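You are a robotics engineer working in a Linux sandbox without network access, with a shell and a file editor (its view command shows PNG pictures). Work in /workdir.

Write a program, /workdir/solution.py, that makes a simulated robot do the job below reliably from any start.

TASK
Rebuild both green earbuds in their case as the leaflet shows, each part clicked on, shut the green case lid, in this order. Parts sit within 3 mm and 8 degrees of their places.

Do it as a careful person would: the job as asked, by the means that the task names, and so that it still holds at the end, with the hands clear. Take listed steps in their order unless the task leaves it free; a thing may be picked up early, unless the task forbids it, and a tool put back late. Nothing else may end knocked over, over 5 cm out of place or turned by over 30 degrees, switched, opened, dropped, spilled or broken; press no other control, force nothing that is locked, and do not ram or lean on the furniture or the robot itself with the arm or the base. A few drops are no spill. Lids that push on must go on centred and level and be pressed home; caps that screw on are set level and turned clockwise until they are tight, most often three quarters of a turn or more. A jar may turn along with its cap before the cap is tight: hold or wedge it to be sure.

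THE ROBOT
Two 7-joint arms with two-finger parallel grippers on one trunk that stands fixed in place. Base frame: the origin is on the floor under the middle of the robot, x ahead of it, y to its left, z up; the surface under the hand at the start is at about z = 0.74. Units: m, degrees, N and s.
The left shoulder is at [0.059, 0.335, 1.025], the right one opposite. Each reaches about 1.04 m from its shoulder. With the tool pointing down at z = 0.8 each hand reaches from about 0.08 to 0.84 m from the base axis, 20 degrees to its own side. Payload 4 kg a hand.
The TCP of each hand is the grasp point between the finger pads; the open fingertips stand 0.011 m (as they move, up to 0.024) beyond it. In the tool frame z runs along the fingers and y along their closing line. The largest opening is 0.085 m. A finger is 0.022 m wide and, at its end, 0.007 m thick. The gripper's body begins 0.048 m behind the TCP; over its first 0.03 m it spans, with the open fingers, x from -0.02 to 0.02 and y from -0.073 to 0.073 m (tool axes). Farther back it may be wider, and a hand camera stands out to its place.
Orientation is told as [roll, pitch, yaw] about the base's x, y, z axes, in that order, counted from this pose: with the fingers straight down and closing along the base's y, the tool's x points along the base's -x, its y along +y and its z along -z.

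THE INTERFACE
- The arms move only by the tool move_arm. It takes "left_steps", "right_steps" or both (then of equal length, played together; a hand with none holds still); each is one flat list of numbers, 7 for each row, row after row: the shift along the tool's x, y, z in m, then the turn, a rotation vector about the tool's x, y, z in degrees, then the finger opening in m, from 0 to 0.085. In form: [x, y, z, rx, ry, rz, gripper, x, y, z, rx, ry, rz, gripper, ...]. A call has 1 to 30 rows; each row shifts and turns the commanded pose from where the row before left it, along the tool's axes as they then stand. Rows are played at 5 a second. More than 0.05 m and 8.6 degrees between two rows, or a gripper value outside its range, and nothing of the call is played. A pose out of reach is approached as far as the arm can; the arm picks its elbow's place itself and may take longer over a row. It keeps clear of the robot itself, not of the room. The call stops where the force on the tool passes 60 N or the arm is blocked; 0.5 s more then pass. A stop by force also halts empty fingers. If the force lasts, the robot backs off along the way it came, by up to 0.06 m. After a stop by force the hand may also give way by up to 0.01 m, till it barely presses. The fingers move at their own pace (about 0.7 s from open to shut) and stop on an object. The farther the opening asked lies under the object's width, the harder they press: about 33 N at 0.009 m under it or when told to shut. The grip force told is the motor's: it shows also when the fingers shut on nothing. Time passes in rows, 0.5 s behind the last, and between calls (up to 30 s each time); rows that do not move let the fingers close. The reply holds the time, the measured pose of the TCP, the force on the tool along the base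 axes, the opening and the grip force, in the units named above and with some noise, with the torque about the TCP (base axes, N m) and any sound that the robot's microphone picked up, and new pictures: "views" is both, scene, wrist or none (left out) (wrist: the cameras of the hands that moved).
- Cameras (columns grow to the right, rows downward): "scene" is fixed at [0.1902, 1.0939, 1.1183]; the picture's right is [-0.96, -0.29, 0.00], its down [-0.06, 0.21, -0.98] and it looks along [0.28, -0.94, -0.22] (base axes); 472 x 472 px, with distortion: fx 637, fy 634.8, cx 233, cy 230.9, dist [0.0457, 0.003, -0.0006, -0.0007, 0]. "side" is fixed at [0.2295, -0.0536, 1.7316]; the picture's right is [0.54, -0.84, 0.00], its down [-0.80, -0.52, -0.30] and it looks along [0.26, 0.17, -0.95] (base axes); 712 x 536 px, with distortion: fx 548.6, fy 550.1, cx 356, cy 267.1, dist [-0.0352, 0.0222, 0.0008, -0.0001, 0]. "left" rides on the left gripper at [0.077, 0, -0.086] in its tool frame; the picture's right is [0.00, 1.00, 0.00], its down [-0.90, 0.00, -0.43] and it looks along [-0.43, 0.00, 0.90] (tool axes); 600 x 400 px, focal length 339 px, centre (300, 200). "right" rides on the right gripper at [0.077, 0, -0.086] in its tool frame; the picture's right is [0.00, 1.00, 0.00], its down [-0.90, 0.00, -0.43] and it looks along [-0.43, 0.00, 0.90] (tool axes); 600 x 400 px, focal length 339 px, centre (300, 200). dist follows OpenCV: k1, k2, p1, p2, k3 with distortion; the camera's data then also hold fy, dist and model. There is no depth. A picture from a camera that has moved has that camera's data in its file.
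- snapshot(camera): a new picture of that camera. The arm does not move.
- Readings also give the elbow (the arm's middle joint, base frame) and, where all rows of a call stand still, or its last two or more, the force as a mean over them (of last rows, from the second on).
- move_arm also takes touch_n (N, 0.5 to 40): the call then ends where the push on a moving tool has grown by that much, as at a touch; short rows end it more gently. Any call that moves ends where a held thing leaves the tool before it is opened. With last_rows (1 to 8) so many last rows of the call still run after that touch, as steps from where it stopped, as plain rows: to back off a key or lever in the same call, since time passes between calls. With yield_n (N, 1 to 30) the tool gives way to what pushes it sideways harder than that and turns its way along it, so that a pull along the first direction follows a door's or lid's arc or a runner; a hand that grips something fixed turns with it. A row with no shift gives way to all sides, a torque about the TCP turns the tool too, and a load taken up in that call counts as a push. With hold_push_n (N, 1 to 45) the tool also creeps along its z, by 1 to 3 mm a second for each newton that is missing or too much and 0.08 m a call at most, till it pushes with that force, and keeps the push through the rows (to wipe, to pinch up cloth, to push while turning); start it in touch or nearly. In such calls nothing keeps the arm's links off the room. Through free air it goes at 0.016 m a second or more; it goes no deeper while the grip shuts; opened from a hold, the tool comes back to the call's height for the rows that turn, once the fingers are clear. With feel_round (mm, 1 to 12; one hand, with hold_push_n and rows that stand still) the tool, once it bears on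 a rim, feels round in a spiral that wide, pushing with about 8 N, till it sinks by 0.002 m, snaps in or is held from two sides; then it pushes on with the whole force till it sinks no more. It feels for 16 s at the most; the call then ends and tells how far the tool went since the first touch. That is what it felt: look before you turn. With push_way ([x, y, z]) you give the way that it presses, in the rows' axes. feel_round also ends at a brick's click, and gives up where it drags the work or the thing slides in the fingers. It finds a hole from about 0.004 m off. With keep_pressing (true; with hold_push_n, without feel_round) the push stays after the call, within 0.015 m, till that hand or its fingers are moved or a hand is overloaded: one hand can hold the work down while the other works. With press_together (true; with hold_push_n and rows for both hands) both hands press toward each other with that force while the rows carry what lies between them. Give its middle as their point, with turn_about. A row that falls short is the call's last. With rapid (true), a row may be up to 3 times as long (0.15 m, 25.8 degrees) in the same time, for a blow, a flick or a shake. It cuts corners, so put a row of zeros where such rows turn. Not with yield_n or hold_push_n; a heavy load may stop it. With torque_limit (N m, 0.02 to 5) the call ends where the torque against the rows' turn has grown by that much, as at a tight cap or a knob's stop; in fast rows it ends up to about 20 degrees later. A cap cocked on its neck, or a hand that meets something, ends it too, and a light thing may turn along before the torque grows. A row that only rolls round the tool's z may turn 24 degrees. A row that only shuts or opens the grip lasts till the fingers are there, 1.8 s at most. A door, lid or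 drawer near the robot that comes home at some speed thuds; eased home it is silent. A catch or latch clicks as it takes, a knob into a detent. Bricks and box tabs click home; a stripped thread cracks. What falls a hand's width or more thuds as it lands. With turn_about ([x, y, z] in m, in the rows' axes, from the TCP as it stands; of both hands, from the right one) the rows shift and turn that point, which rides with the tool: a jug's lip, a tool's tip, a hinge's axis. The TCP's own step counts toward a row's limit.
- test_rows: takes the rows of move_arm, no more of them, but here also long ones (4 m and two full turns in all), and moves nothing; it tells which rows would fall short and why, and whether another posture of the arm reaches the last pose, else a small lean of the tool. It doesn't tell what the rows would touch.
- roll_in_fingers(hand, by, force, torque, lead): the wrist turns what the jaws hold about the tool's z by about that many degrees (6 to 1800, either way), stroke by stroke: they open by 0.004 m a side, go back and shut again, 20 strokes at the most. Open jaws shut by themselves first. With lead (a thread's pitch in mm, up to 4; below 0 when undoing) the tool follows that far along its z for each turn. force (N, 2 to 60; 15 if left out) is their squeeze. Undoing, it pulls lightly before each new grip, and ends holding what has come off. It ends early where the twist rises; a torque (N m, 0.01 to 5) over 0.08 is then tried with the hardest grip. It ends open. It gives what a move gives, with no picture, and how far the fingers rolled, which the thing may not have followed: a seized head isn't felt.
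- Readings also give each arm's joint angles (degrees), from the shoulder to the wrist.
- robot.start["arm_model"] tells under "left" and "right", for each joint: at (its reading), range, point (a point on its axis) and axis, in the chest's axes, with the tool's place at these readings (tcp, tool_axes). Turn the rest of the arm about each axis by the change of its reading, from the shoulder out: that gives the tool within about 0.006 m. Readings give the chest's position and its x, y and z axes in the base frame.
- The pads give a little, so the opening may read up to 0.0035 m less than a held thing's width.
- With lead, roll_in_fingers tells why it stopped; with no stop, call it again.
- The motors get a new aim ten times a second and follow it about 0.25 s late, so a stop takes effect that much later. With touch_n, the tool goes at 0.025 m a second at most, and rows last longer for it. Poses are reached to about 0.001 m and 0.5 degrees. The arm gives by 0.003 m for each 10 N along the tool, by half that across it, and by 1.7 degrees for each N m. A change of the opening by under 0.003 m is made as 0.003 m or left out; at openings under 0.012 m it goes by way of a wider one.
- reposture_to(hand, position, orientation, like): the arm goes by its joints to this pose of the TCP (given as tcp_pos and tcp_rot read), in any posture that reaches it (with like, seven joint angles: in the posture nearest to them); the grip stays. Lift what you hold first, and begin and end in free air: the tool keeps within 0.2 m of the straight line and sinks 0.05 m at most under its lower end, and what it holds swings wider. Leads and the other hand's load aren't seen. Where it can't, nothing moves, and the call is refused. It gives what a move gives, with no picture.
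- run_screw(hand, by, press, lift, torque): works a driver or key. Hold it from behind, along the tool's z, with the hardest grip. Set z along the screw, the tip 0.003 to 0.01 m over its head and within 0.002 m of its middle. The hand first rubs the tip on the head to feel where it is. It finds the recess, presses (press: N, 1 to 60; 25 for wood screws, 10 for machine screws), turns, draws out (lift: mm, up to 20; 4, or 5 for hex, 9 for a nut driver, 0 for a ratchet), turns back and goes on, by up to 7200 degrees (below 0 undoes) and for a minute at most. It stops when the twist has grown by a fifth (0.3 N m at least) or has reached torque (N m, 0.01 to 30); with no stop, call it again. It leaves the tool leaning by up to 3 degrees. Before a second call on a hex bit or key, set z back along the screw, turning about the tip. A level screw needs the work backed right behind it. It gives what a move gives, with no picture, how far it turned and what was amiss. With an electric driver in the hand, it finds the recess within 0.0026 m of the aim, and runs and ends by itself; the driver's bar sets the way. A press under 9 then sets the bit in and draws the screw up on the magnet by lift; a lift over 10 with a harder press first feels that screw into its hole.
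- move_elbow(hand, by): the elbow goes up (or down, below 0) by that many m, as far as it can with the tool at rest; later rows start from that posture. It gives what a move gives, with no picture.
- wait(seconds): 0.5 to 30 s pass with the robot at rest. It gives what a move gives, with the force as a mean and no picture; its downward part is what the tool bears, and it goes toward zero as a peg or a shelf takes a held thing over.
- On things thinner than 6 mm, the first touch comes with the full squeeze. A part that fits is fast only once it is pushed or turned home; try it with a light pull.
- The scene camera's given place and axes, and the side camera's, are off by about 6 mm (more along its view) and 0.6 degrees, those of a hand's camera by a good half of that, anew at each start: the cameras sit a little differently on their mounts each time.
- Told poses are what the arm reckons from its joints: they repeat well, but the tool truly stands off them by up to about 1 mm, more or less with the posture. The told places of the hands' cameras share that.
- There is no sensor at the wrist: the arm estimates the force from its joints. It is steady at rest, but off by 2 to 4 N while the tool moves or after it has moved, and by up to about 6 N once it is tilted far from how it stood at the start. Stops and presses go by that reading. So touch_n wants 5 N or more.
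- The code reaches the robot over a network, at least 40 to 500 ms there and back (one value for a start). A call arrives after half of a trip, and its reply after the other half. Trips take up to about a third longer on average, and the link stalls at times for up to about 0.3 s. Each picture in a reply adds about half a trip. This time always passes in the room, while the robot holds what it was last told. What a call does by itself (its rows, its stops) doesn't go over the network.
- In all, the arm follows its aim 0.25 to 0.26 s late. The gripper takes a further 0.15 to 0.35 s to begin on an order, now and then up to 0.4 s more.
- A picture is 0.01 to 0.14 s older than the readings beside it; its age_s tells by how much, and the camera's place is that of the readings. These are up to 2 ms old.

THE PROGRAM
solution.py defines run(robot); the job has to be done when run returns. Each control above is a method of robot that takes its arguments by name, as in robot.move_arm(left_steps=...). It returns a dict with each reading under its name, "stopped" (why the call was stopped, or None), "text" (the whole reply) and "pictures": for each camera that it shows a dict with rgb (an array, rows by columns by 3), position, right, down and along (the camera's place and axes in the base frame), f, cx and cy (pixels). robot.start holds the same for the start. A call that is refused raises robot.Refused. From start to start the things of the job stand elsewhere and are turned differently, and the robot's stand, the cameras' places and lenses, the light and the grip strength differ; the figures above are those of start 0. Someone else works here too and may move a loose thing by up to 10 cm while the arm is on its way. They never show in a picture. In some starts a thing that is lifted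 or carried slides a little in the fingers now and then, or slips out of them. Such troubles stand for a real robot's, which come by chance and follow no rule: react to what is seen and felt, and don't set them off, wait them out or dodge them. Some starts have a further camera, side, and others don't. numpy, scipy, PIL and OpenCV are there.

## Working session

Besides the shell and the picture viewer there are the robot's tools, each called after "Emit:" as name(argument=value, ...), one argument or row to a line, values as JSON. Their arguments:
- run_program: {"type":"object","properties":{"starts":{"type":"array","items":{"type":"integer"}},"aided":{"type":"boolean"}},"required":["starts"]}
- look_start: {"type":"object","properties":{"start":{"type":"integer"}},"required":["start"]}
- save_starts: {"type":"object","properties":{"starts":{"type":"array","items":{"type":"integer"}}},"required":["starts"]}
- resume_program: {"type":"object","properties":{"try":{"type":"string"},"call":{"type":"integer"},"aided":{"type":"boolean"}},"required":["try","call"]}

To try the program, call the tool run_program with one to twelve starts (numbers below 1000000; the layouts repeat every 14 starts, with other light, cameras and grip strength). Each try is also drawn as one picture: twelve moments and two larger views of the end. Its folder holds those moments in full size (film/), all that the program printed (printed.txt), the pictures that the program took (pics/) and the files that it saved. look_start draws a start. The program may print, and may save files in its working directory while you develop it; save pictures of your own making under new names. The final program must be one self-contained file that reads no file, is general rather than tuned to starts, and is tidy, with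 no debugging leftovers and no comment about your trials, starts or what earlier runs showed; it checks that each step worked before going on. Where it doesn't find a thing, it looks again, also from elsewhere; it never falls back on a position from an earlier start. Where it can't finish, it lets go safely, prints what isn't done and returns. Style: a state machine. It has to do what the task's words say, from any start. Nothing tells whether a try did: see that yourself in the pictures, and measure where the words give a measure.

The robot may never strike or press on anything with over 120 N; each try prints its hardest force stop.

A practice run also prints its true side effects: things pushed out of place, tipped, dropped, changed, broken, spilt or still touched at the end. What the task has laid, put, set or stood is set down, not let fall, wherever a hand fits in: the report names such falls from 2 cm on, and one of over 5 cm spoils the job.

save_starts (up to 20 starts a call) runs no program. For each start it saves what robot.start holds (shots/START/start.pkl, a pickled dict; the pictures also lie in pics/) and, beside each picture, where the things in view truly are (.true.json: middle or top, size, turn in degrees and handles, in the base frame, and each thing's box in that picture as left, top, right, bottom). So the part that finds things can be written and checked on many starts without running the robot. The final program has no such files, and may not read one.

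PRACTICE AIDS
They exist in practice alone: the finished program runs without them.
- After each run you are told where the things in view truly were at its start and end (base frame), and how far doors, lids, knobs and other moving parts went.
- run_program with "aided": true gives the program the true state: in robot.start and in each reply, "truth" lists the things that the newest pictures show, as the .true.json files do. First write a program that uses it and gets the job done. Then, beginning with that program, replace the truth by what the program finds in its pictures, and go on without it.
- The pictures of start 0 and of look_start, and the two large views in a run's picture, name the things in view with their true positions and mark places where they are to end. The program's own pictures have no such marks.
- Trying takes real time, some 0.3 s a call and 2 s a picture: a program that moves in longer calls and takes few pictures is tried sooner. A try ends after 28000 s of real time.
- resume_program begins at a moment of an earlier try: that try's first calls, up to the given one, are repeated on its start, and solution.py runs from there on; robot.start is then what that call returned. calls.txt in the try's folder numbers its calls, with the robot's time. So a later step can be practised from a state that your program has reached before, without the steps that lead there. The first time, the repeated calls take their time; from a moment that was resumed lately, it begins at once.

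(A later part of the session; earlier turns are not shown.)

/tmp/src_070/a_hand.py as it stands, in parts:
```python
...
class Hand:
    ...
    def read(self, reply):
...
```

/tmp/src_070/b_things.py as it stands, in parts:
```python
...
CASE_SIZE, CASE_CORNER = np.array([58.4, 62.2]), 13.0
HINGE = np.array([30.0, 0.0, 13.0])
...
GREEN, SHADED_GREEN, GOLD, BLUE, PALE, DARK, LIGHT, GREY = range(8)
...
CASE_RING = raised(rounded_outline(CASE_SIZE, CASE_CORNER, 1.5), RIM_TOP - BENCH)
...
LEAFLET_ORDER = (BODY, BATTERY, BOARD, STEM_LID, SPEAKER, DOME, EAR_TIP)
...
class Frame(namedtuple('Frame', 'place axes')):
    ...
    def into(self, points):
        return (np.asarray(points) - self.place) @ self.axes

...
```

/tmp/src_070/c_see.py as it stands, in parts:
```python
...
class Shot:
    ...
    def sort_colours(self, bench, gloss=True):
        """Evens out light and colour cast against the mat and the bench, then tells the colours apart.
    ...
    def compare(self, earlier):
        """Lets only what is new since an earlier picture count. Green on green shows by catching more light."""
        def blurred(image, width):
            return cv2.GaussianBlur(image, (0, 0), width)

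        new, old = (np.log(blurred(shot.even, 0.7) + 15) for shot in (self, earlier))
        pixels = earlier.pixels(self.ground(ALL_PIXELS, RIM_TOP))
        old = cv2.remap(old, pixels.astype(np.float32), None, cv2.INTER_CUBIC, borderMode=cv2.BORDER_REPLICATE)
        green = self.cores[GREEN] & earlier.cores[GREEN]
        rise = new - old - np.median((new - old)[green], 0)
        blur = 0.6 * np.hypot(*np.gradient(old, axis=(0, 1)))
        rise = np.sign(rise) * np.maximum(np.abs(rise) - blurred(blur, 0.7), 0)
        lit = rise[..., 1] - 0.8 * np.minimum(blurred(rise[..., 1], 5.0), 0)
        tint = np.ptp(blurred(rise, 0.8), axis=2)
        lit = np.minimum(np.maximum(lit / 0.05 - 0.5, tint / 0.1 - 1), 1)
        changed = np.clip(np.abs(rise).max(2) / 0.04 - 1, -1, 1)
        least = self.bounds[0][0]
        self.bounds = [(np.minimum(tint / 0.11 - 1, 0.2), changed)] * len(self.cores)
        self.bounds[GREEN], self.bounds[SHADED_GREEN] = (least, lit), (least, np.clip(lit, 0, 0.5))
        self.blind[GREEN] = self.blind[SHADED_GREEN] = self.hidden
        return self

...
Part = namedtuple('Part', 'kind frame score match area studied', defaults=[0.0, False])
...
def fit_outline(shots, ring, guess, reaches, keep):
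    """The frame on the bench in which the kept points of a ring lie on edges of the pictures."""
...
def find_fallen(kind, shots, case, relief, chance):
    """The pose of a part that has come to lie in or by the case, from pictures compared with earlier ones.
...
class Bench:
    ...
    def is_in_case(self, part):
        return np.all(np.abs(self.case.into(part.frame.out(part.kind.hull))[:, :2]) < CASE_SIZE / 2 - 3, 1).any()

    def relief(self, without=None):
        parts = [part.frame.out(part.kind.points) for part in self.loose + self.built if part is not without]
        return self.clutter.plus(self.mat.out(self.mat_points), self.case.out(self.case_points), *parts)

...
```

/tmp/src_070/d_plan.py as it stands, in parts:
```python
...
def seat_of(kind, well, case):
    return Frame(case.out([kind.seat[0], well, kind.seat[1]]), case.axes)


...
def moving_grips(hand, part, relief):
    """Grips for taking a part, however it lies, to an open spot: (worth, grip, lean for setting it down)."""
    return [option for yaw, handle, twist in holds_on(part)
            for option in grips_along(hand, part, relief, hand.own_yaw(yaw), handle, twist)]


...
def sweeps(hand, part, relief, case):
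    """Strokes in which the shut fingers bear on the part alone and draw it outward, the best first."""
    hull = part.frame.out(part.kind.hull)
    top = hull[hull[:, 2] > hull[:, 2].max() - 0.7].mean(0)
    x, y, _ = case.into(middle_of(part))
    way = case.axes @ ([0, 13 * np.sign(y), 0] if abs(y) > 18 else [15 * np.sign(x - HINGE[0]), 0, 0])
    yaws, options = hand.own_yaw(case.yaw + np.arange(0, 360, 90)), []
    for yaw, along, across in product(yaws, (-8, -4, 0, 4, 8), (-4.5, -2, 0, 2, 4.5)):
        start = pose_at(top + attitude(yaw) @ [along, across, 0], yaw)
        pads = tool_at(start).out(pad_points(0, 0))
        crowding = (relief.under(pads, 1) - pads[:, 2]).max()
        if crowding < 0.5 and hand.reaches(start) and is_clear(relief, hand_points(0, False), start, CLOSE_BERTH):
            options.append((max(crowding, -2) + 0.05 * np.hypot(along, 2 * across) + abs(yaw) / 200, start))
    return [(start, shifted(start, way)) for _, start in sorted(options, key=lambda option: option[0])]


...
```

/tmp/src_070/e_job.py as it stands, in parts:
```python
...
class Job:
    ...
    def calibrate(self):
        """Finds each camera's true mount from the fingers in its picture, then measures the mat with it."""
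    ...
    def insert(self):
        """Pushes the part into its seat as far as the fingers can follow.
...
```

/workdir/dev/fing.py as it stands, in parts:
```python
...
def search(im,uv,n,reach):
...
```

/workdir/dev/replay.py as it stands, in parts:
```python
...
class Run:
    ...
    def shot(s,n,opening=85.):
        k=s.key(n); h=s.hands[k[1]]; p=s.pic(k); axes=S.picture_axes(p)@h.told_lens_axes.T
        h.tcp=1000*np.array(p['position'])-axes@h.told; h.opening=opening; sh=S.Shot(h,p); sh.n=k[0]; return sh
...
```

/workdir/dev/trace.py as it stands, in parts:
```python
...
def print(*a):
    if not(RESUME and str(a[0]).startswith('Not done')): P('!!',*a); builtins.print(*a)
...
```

View /workdir/v/a.png

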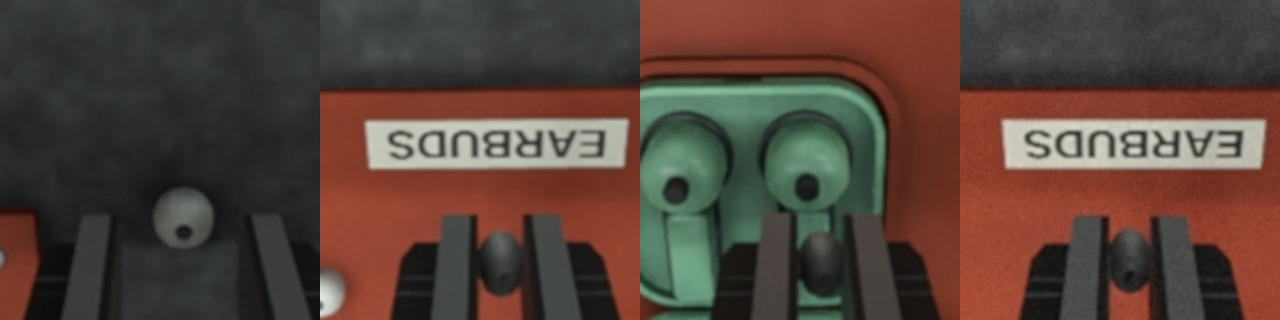

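```bash
cd /workdir && python3 - <<'EOF'
import glob,re
for f in sorted(glob.glob('/workdir/runs/06[2-8]*/log.txt')):
    L=open(f).read().split('\n')
    for i,l in enumerate(L):
        if l.startswith('insert') and 'ear tip' in l:
            out=[]
            for x in L[i+1:i+14]:
                if re.match(r'(study|shut_lid|recover|survey|insert)',x): break
                if 'outline' in x: o=re.search(r'\[(.*?)\]',x).group(1).split(); continue
                x=re.sub(r' y-?\d+ p-?\d+|call \d+|cpu.*| t\d+|[rl] ear tip|\s+(?=\s)','',x).replace('[ ','[').replace(' ]',']')
                m=re.search(r'\[(.*?)\]',x)
                if m and len(m.group(1).split())==3:
                    p=list(map(float,m.group(1).split())); x=x.replace(m.group(0),f'[{p[0]-float(o[0])+11.3:.1f} {p[1]-float(o[1])-13.5*(1 if p[1]>0 else -1):.1f} {p[2]:.1f}]')
                x=re.sub(r' [og]\d+(\.\d)?','',x).strip()
                if x.startswith('press ') and '<snap>' in x: continue
                out.append(x.replace('heard ','').replace('jaws 20.0','open'))
            print(f.split('/')[-2][6:].replace('start',''),' '.join(out)[:200])
EOF
```

```text
art116 touch [0.5 -0.8 21.3] f4.5 press [0.6 -1.0 20.6] f5.9 open [0.6 -1.0 19.9] f0.4 press_home touch [-0.1 -0.1 30.5] f2.8 snap  [0.2 -0.4 28.8] f7.3
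art116 touch [0.1 -0.1 23.0] f2.9 press [0.7 -0.8 22.7] f6.6 open [0.3 -0.7 22.2] f0.6 press_home touch [-0.1 -1.1 30.4] f5.0 snap  [0.2 -1.6 29.1] f11.1
art121 touch [0.2 0.1 21.2] f5.4 press [0.2 0.1 21.2] f5.4 open [0.0 0.0 20.4] f1.2 press_home touch [0.6 -0.3 31.2] f4.8 snap  [0.7 -0.8 29.7] f9.2
art121 touch [0.6 -0.6 24.3] f3.8 press [0.6 -0.2 24.2] f5.2 open [0.3 -0.1 23.6] f0.5 press_home touch [0.3 -0.3 31.3] f3.0 snap  [0.4 -1.2 29.7] f8.3
art126 touch [-0.2 -0.3 23.5] f4.8 press [0.1 0.0 23.3] f6.4 open [-0.1 -0.2 22.5] f1.5 press_home touch [-0.2 0.3 30.4] f3.7 snap  [0.0 0.7 28.9] f10.4
art126 touch [-0.9 0.1 23.0] f4.3 press [-0.5 0.4 22.9] f5.8 open [0.0 -0.2 22.5] f2.0 press_home touch [0.7 0.7 30.4] f2.9 snap  [1.0 0.7 28.9] f9.6
art129 touch [0.1 0.1 24.3] f4.3 press [0.4 0.3 24.2] f5.6 open [0.6 -0.3 23.6] f0.5 press_home touch [0.6 0.5 31.6] f4.4 snap  [0.6 0.4 29.7] f10.0
art129 touch [0.5 0.8 24.2] f3.6 press [0.9 0.6 23.9] f6.4 open [0.3 0.1 23.2] f-0.3 press_home touch [0.7 0.4 31.5] f5.1 snap  [0.3 0.4 30.0] f11.1
art133 touch [0.7 0.1 23.6] f3.7 press [1.1 -0.3 23.5] f5.4 open [1.0 -0.2 22.9] f-1.3 press_home touch [-0.6 -0.6 31.3] f3.8 snap  [-0.3 -0.9 29.5] f11.2
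art133 touch [0.3 -0.5 23.6] f3.9 press [0.4 -0.4 23.4] f5.4 open [0.3 -0.4 22.8] f-0.3 press_home touch [0.1 -0.3 31.1] f3.3 snap  [0.0 -0.4 29.7] f9.4
art123 !! insert: DROP ear tip
art140 touch [-0.2 0.5 23.8] f1.5 press [-0.1 0.7 23.3] f6.8 open [-0.2 0.1 23.1] f-0.3 press_home touch [0.3 0.6 30.9] f2.1 snap  [0.7 0.7 29.4] f8.2
art140 touch [0.7 0.4 23.7] f2.4 press [0.8 0.2 23.6] f5.5 open [0.2 -0.2 22.8] f-0.2 press_home touch [0.0 -0.1 31.0] f1.6 snap  [0.1 0.5 29.5] f5.9
art141 touch [0.1 0.3 21.1] f5.1 press [0.1 0.3 21.1] f5.1 open [0.0 0.4 21.5] f2.3 press_home touch [0.7 -0.3 31.0] f4.5 snap  [0.7 -0.6 29.7] f7.9
art141 touch [1.0 0.4 23.6] f1.2 press [1.0 0.8 22.5] f5.6 open [0.1 0.3 22.0] f-1.1 press_home touch [-0.1 0.6 31.2] f2.6 snap  [0.3 0.7 29.5] f9.2
art142 touch [0.3 0.3 20.5] f2.3 press [0.9 -0.2 19.9] f6.6 open [0.2 0.3 19.7] f-0.4 press_home touch [-0.3 -0.8 30.7] f1.9 snap  [0.0 -1.5 29.0] f8.9
art142 touch [-0.7 -0.3 23.4] f3.2 press [-0.4 -0.6 23.2] f6.0 open [-0.6 -0.1 22.6] f-0.1 press_home touch [-0.2 0.0 30.8] f2.6 snap  [0.4 -0.4 29.2] f8.4
art144 touch [0.2 0.0 23.5] f2.1 press [0.6 0.7 23.2] f6.6 open [0.0 0.0 22.6] f-0.2 press_home touch [0.5 0.8 30.8] f3.6 snap  [0.4 0.9 29.2] f10.1
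art144 touch [0.4 0.2 23.3] f3.8 press [0.6 0.5 23.2] f5.5 open [0.3 0.2 22.3] f0.8 press_home touch [0.0 1.0 30.8] f3.7 snap  [0.4 1.1 29.1] f9.8
art147 touch [0.3 0.2 23.8] f3.1 press [0.8 0.7 23.5] f6.2 open [0.6 0.7 22.9] f-0.4 press_home touch [0.0 0.8 30.9] f2.1 snap  [0.4 1.1 29.5] f8.1
art147 touch [0.8 0.3 23.8] f3.7 press [1.1 0.6 23.6] f5.2 open [0.6 -0.4 22.8] f0.1 press_home touch [0.5 -0.1 31.1] f3.4 snap  [0.6 0.6 29.5] f10.0
art153 touch [-0.2 0.1 23.0] f4.4 press [0.0 -0.3 22.9] f6.1 open [-0.2 0.2 22.4] f1.7 press_home touch [0.1 -0.7 31.5] f3.1 snap  [0.1 -1.3 29.8] f9.0
art153 touch [0.4 -0.8 27.8] f3.2 touch [0.2 -1.1 24.8] f4.8 press [0.5 -1.4 24.6] f6.1 open [0.4 -1.3 24.3] f0.5 press_home touch [0.6 -0.4 31.5] f4.0 snap  [0.6 -0.4 30.0] f8.5
art150 touch [0.2 -0.9 20.9] f3.3 press [0.4 -1.2 20.6] f5.6 open [0.3 -1.1 19.8] f0.8 press_home touch [0.3 -0.3 31.2] f3.5 snap  [0.5 -1.0 29.7] f10.8
art150 touch [0.6 -0.3 24.0] f2.7 press [0.7 -1.2 23.6] f6.6 open [0.4 -0.3 22.8] f-0.4 press_home touch [-0.3 -0.7 31.1] f4.2 snap  [-0.1 -0.9 29.5] f9.1
art167 touch [0.5 0.1 24.0] f2.9 press [0.7 0.5 23.7] f7.0 open [0.3 0.1 23.1] f-0.2 press_home touch [0.1 1.0 31.4] f3.8 snap  [0.5 1.7 29.9] f10.2
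art167 touch [0.0 -0.1 24.1] f2.9 press [0.4 0.3 23.4] f7.4 open [-0.3 -0.1 23.3] f0.1 press_home touch [0.3 0.0 31.2] f4.2 snap  [0.3 0.0 30.5] f7.1
art156 touch [-0.2 -0.7 21.9] f3.5 press [-0.2 -0.7 21.9] f5.2 open [-0.7 -0.4 21.8] f-1.4 press_home touch [-0.2 0.1 31.1] f3.6 snap  [0.4 -0.4 29.7] f9.4
art156 touch [-0.9 0.1 23.9] f1.9 press [0.2 -0.4 23.6] f6.5 open [-1.0 0.3 22.9] f-1.8 press_home touch [0.4 -0.1 31.1] f2.0 snap  [0.9 -0.7 29.5] f7.0
art157 touch [-0.2 0.4 26.8] f3.6 touch [0.6 0.6 23.6] f4.0 press [1.0 1.1 23.6] f5.3 open [0.7 1.0 22.8] f0.1 press_home touch [-0.3 0.1 31.2] f4.6 snap  [0.4 0.3 29.8] f10.7
art157 touch [-0.1 0.0 24.2] f4.4 press [0.5 0.0 24.1] f5.8 open [0.1 0.0 23.3] f1.5 press_home touch [-0.2 0.2 31.1] f4.7 snap  [0.6 0.5 29.7] f10.6
art160 touch [0.0 0.1 24.4] f4.0 press [0.5 0.3 24.2] f5.6 open [0.0 -0.1 23.8] f1.6 press_home touch [0.5 0.2 31.3] f5.2 snap  [0.4 0.4 29.6] f11.2
art160 touch [0.1 0.1 26.5] f4.6 touch [0.0 0.6 23.6] f2.1 press [0.4 0.8 23.2] f6.6 open [-0.1 0.3 22.7] f-0.5 press_home touch [0.0 0.0 31.2] f3.1 snap  [0.1 0.9 29.6] f9.6
art162 touch [0.2 1.0 23.8] f6.9 press [0.2 1.0 23.8] f6.9 open [0.1 0.5 23.4] f1.9 press_home touch [0.1 0.0 31.1] f6.0 snap  [0.7 0.2 29.4] f11.1
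art162 touch [1.1 0.5 23.5] f6.6 press [1.1 0.5 23.5] f6.6 open [0.5 0.5 23.4] f2.4 press_home touch [0.4 0.6 31.1] f6.8 snap  [0.0 0.7 29.3] f13.2
art163 touch [0.1 -0.2 23.8] f3.1 press [0.5 0.4 23.5] f7.2 open [0.0 -0.1 23.0] f0.0 press_home touch [0.2 0.4 31.0] f3.3 snap  [0.2 0.8 29.3] f8.7
art163 touch [-0.4 0.3 23.5] f2.5 press [0.5 0.6 23.2] f6.6 open [-0.1 -0.1 22.9] f-0.6 press_home touch [-0.4 0.0 31.0] f3.7 snap  [0.2 1.0 29.7] f10.6
art164 touch [0.9 0.3 23.9] f5.5 press [0.9 0.3 23.9] f5.5 open [0.6 0.2 23.7] f2.1 press_home touch [-0.4 1.1 31.1] f4.0 snap  [-0.2 1.5 29.6] f9.8
art164 touch [0.2 -0.8 22.3] f4.3 press [0.4 -1.1 22.2] f5.4 open [0.2 -1.3 21.5] f-1.6 press_home touch [-0.4 -0.5 31.4] f1.7 snap  [-0.5 -0.5 29.6] f8.9
art166 touch [0.3 0.6 24.0] f4.3 press [0.1 0.8 23.8] f6.1 open [0.4 0.6 23.5] f0.5 press_home touch [0.5 0.0 31.2] f4.9 snap  [0.5 0.5 29.7] f10.5
art166 touch [-0.1 -0.1 22.6] f4.5 press [0.2 -0.1 22.2] f6.2 open [0.0 -0.3 21.3] f1.2 press_home touch [-0.2 0.6 31.2] f4.3 snap  [0.2 0.7 29.4] f9.8
art171 touch [0.7 0.7 23.9] f2.0 press [1.1 1.2 23.4] f6.2 open [0.7 0.7 22.8] f-0.2 press_home touch [-0.1 0.8 31.2] f3.8 snap  [0.0 0.5 29.5] f11.2
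art171 touch [0.1 0.0 23.9] f2.2 press [0.5 0.1 23.4] f5.9 open [0.4 0.1 22.7] f-0.8 press_home touch [0.0 0.0 31.0] f0.4 snap  [0.2 1.0 29.6] f8.0
art181 touch [1.0 -0.5 24.7] f4.3 press [1.3 0.0 24.5] f6.3 open [0.6 -0.4 23.6] f0.9 press_home touch [0.0 0.4 32.0] f3.4 snap  [0.5 1.3 30.6] f8.3
art181 touch [0.9 0.1 27.4] f5.6 touch [0.7 0.2 24.7] f5.2 press [0.7 0.2 24.7] f5.2 open [0.8 0.1 24.3] f2.3 press_home touch [-0.4 0.3 32.2] f6.0 snap  [-0.3 0.8 30.7] f10.8
```

```bash
cd /workdir && cat > /tmp/e.py <<'EOF'
import sys; sys.path.insert(0,'dev'); from sub import sub
sub('src/c_see.py',
"        self.blind[GREEN] = self.blind[SHADED_GREEN] = self.hidden\n", "        self.blind = [self.hidden] * len(self.cores)\n",
"""        return np.all(np.abs(self.case.into(part.frame.out(part.kind.hull))[:, :2]) < CASE_SIZE / 2 - 3, 1).any()
""", """        \"\"\"Whether the part reaches into the case or lies on its hinge.\"\"\"
        x, y, _ = self.case.into(part.frame.out(part.kind.hull)).T
        return np.any((x > 3 - CASE_SIZE[0] / 2) & (x < HINGE[0] + 3) & (np.abs(y) < CASE_SIZE[1] / 2 - 3))
""")
sub('src/d_plan.py', "[15 * np.sign(x - HINGE[0]), 0, 0])", "[15 * np.sign(x - HINGE[0] - 10), 0, 0])")
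EOF
python3 /tmp/e.py; awk 'length>120' src/*.py; cat > /tmp/t.py <<'EOF'
import sys; sys.path.insert(0,'/workdir/dev'); from replay import *
r=Run('070_start209'); ks=[k[0] for k in r.order]
b=r.calibrate(ks[5:11],(593,-70,0)); b2=r.calibrate(ks[11:17],(593,-70,0))
case,sh=S.fit_outline([r.shot(1971,11)],S.CASE_RING,b.case,(4,3,2,2),S.CASE_RING[:,0]<20); b.case=case
b.built=[S.Part(k,S.seat_of(k,w,case),1,1) for k in S.LEAFLET_ORDER[:-1] for w in S.WELLS]
def find(kind,new,old,bb=b):
    shots=[r.shot(n,10).sort_colours(bb,False).compare(r.shot(m,10).sort_colours(bb)) for n,m in zip(new,old)]
    return S.find_fallen(kind,shots,case,b.relief(),np.random.default_rng(0))
p=find(S.EAR_TIP,(2007,2010,2013),(1925,1928,1931)); print(pt(p),b.is_in_case(p))
for side in('left','right'):
    h=S.Hand.__new__(S.Hand); h.side=side; h.sign=r.hands[side].sign; h.shoulder=S.SHOULDER*[1,h.sign,1]; h.lens_place=r.hands[side].lens_place; h.lens_axes=r.hands[side].lens_axes
    for a,e in S.sweeps(h,p,b.relief(),case)[:3]: print(side,case.into(a[:3]),a[3:],case.into(e[:3]))
    for x,y,z in((18,10,23),(17,2,15.5),(20,0,15),(16,23,15)):
        q=p._replace(frame=S.Frame(case.out([x,y,z-4]),np.eye(3))); print('  grips at',x,y,len(S.moving_grips(h,q,b.relief())))
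print('nothing new:',[f'{k.name} {find(k,(2274,2277,2281),(2107,2110,2113),b2).score:.1f}' for k in(S.EAR_TIP,S.BATTERY,S.BOARD,S.SPEAKER)])
EOF
timeout 300 python3 /tmp/t.py
```

```text
cal 0.9279279279279279 0.7459954233409611 [591.1 -70.7 740. ] 0.01993043700234515
cal 0.9324324324324325 0.7869955156950673 [591.4 -70.8 740. ] 0.05205701768494932
ear tip [640.8 -59.7 757.7] y15 t13 s49.1 m1.00 True
left [24.4  6.2 21.9] [0.3 0. ] [ 9.4  6.2 21.9]
left [24.4 15.2 21.9] [0.3 0. ] [ 9.4 15.2 21.9]
left [24.4 15.2 21.9] [180.3   0. ] [ 9.4 15.2 21.9]
  grips at 18 10 584
  grips at 17 2 0
  grips at 20 0 0
  grips at 16 23 0
right [24.4  6.2 21.9] [0.3 0. ] [ 9.4  6.2 21.9]
right [24.4 15.2 21.9] [0.3 0. ] [ 9.4 15.2 21.9]
right [24.4 15.2 21.9] [-179.7    0. ] [ 9.4 15.2 21.9]
  grips at 18 10 620
  grips at 17 2 0
  grips at 20 0 0
  grips at 16 23 0
nothing new: ['ear tip 0.0', 'stick battery 0.0', 'stem board 0.0', 'speaker 0.0']
```

```bash
cd /workdir && cmp solution.py dev/solution_070.py && echo same && wc -l solution.py && python3 -c "import solution; print(solution.run)" && awk 'length>120' solution.py | wc -l && grep -nE "open\(|imread|imwrite|pickle|truth|np\.load|np\.save|trace|TODO|debug" solution.py; grep -nE "print\(" solution.py; grep -niE "#.*(start [0-9]|run [0-9]|trial|earlier|tried)" solution.py; sed -n 1,60p solution.py
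```

```text
same
1958 solution.py
<function run at 0x7f3c2d3b3f60>
0
1418:                print(f'{state.__name__}: {setback}')
1424:            print(f"Not done: the {kind.name} of the {'left' if well > 0 else 'right'} earbud.")
1425:        print('Both earbuds are built and the lid is shut.' if self.lid_shut else 'Not done: shutting the lid.')
1568:            print(f'No {kind.name} is in sight.')
1943:            print('A part was heard to come loose, and not to click again.')
"""Rebuilds two earbuds in their case, step by step as on the leaflet, and shuts the lid.

Lengths are in mm and angles in degrees. A pose of a hand is (x, y, z, yaw, pitch): the point
between the shut fingertips, the turn about the vertical and the lean about the closing line.
"""
from collections import namedtuple
from functools import lru_cache
from itertools import product

import cv2
import numpy as np
from scipy.ndimage import gaussian_filter1d
from scipy.optimize import least_squares, minimize
from scipy.spatial import ConvexHull
from scipy.spatial.transform import Rotation

# ---------------------------------------------------------------------------------- the hands

TIP = 24.6                  # shut fingertips beyond the TCP
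PAD_HALF, PAD_THICK, FINGER_THICK = 11.0, 6.6, 13.0
WIDE_OPEN = 85.0
SHOULDER = np.array([59.0, 335.0, 1025.0])
WRIST_BEHIND, ARM_REACH = 335.0, (300.0, 722.0)
USUAL_POSTURE = np.array([-10.0, 30.0, -45.0, 83.0, 21.0, 75.0, 145.0])
YAW_RANGE = (-20.0, 285.0)  # of the left hand; the right one mirrors it
UP = np.array([0.0, 0.0, 1.0])
STILL = [0.0] * 6
CATCH_SOUNDS = {'snap': 1, 'click': 1, 'pop': -1}
DABS = np.array(list(product(np.arange(-2, 2.1, 0.2), repeat=2)))


class Setback(Exception):
    """A step did not go as meant; the text tells what was seen or felt."""


def spin(axis, degrees):
    return Rotation.from_euler(axis, degrees, degrees=True).as_matrix()


def unit(vectors):
    return vectors / np.maximum(np.linalg.norm(vectors, axis=-1, keepdims=True), 1e-9)


def wrap(degrees, period=360.0):
    return (degrees + period / 2) % period - period / 2


def attitude(yaw, pitch=0.0):
    """The tool's axes. A negative pitch lowers the side that bears the camera."""
    c, s = np.cos(np.radians(yaw)), np.sin(np.radians(yaw))
    a, b = np.cos(np.radians(pitch)), np.sin(np.radians(pitch))
    return np.array([[-c * a, -s, -c * b], [-s * a, c, -s * b], [b, 0.0, -a]])


def turn_between(axes, new_axes):
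    return Rotation.from_matrix(axes.T @ new_axes).as_rotvec(degrees=True)


def pose_at(point, yaw, pitch=0.0):
    return np.array([*point, yaw, pitch], float)
```

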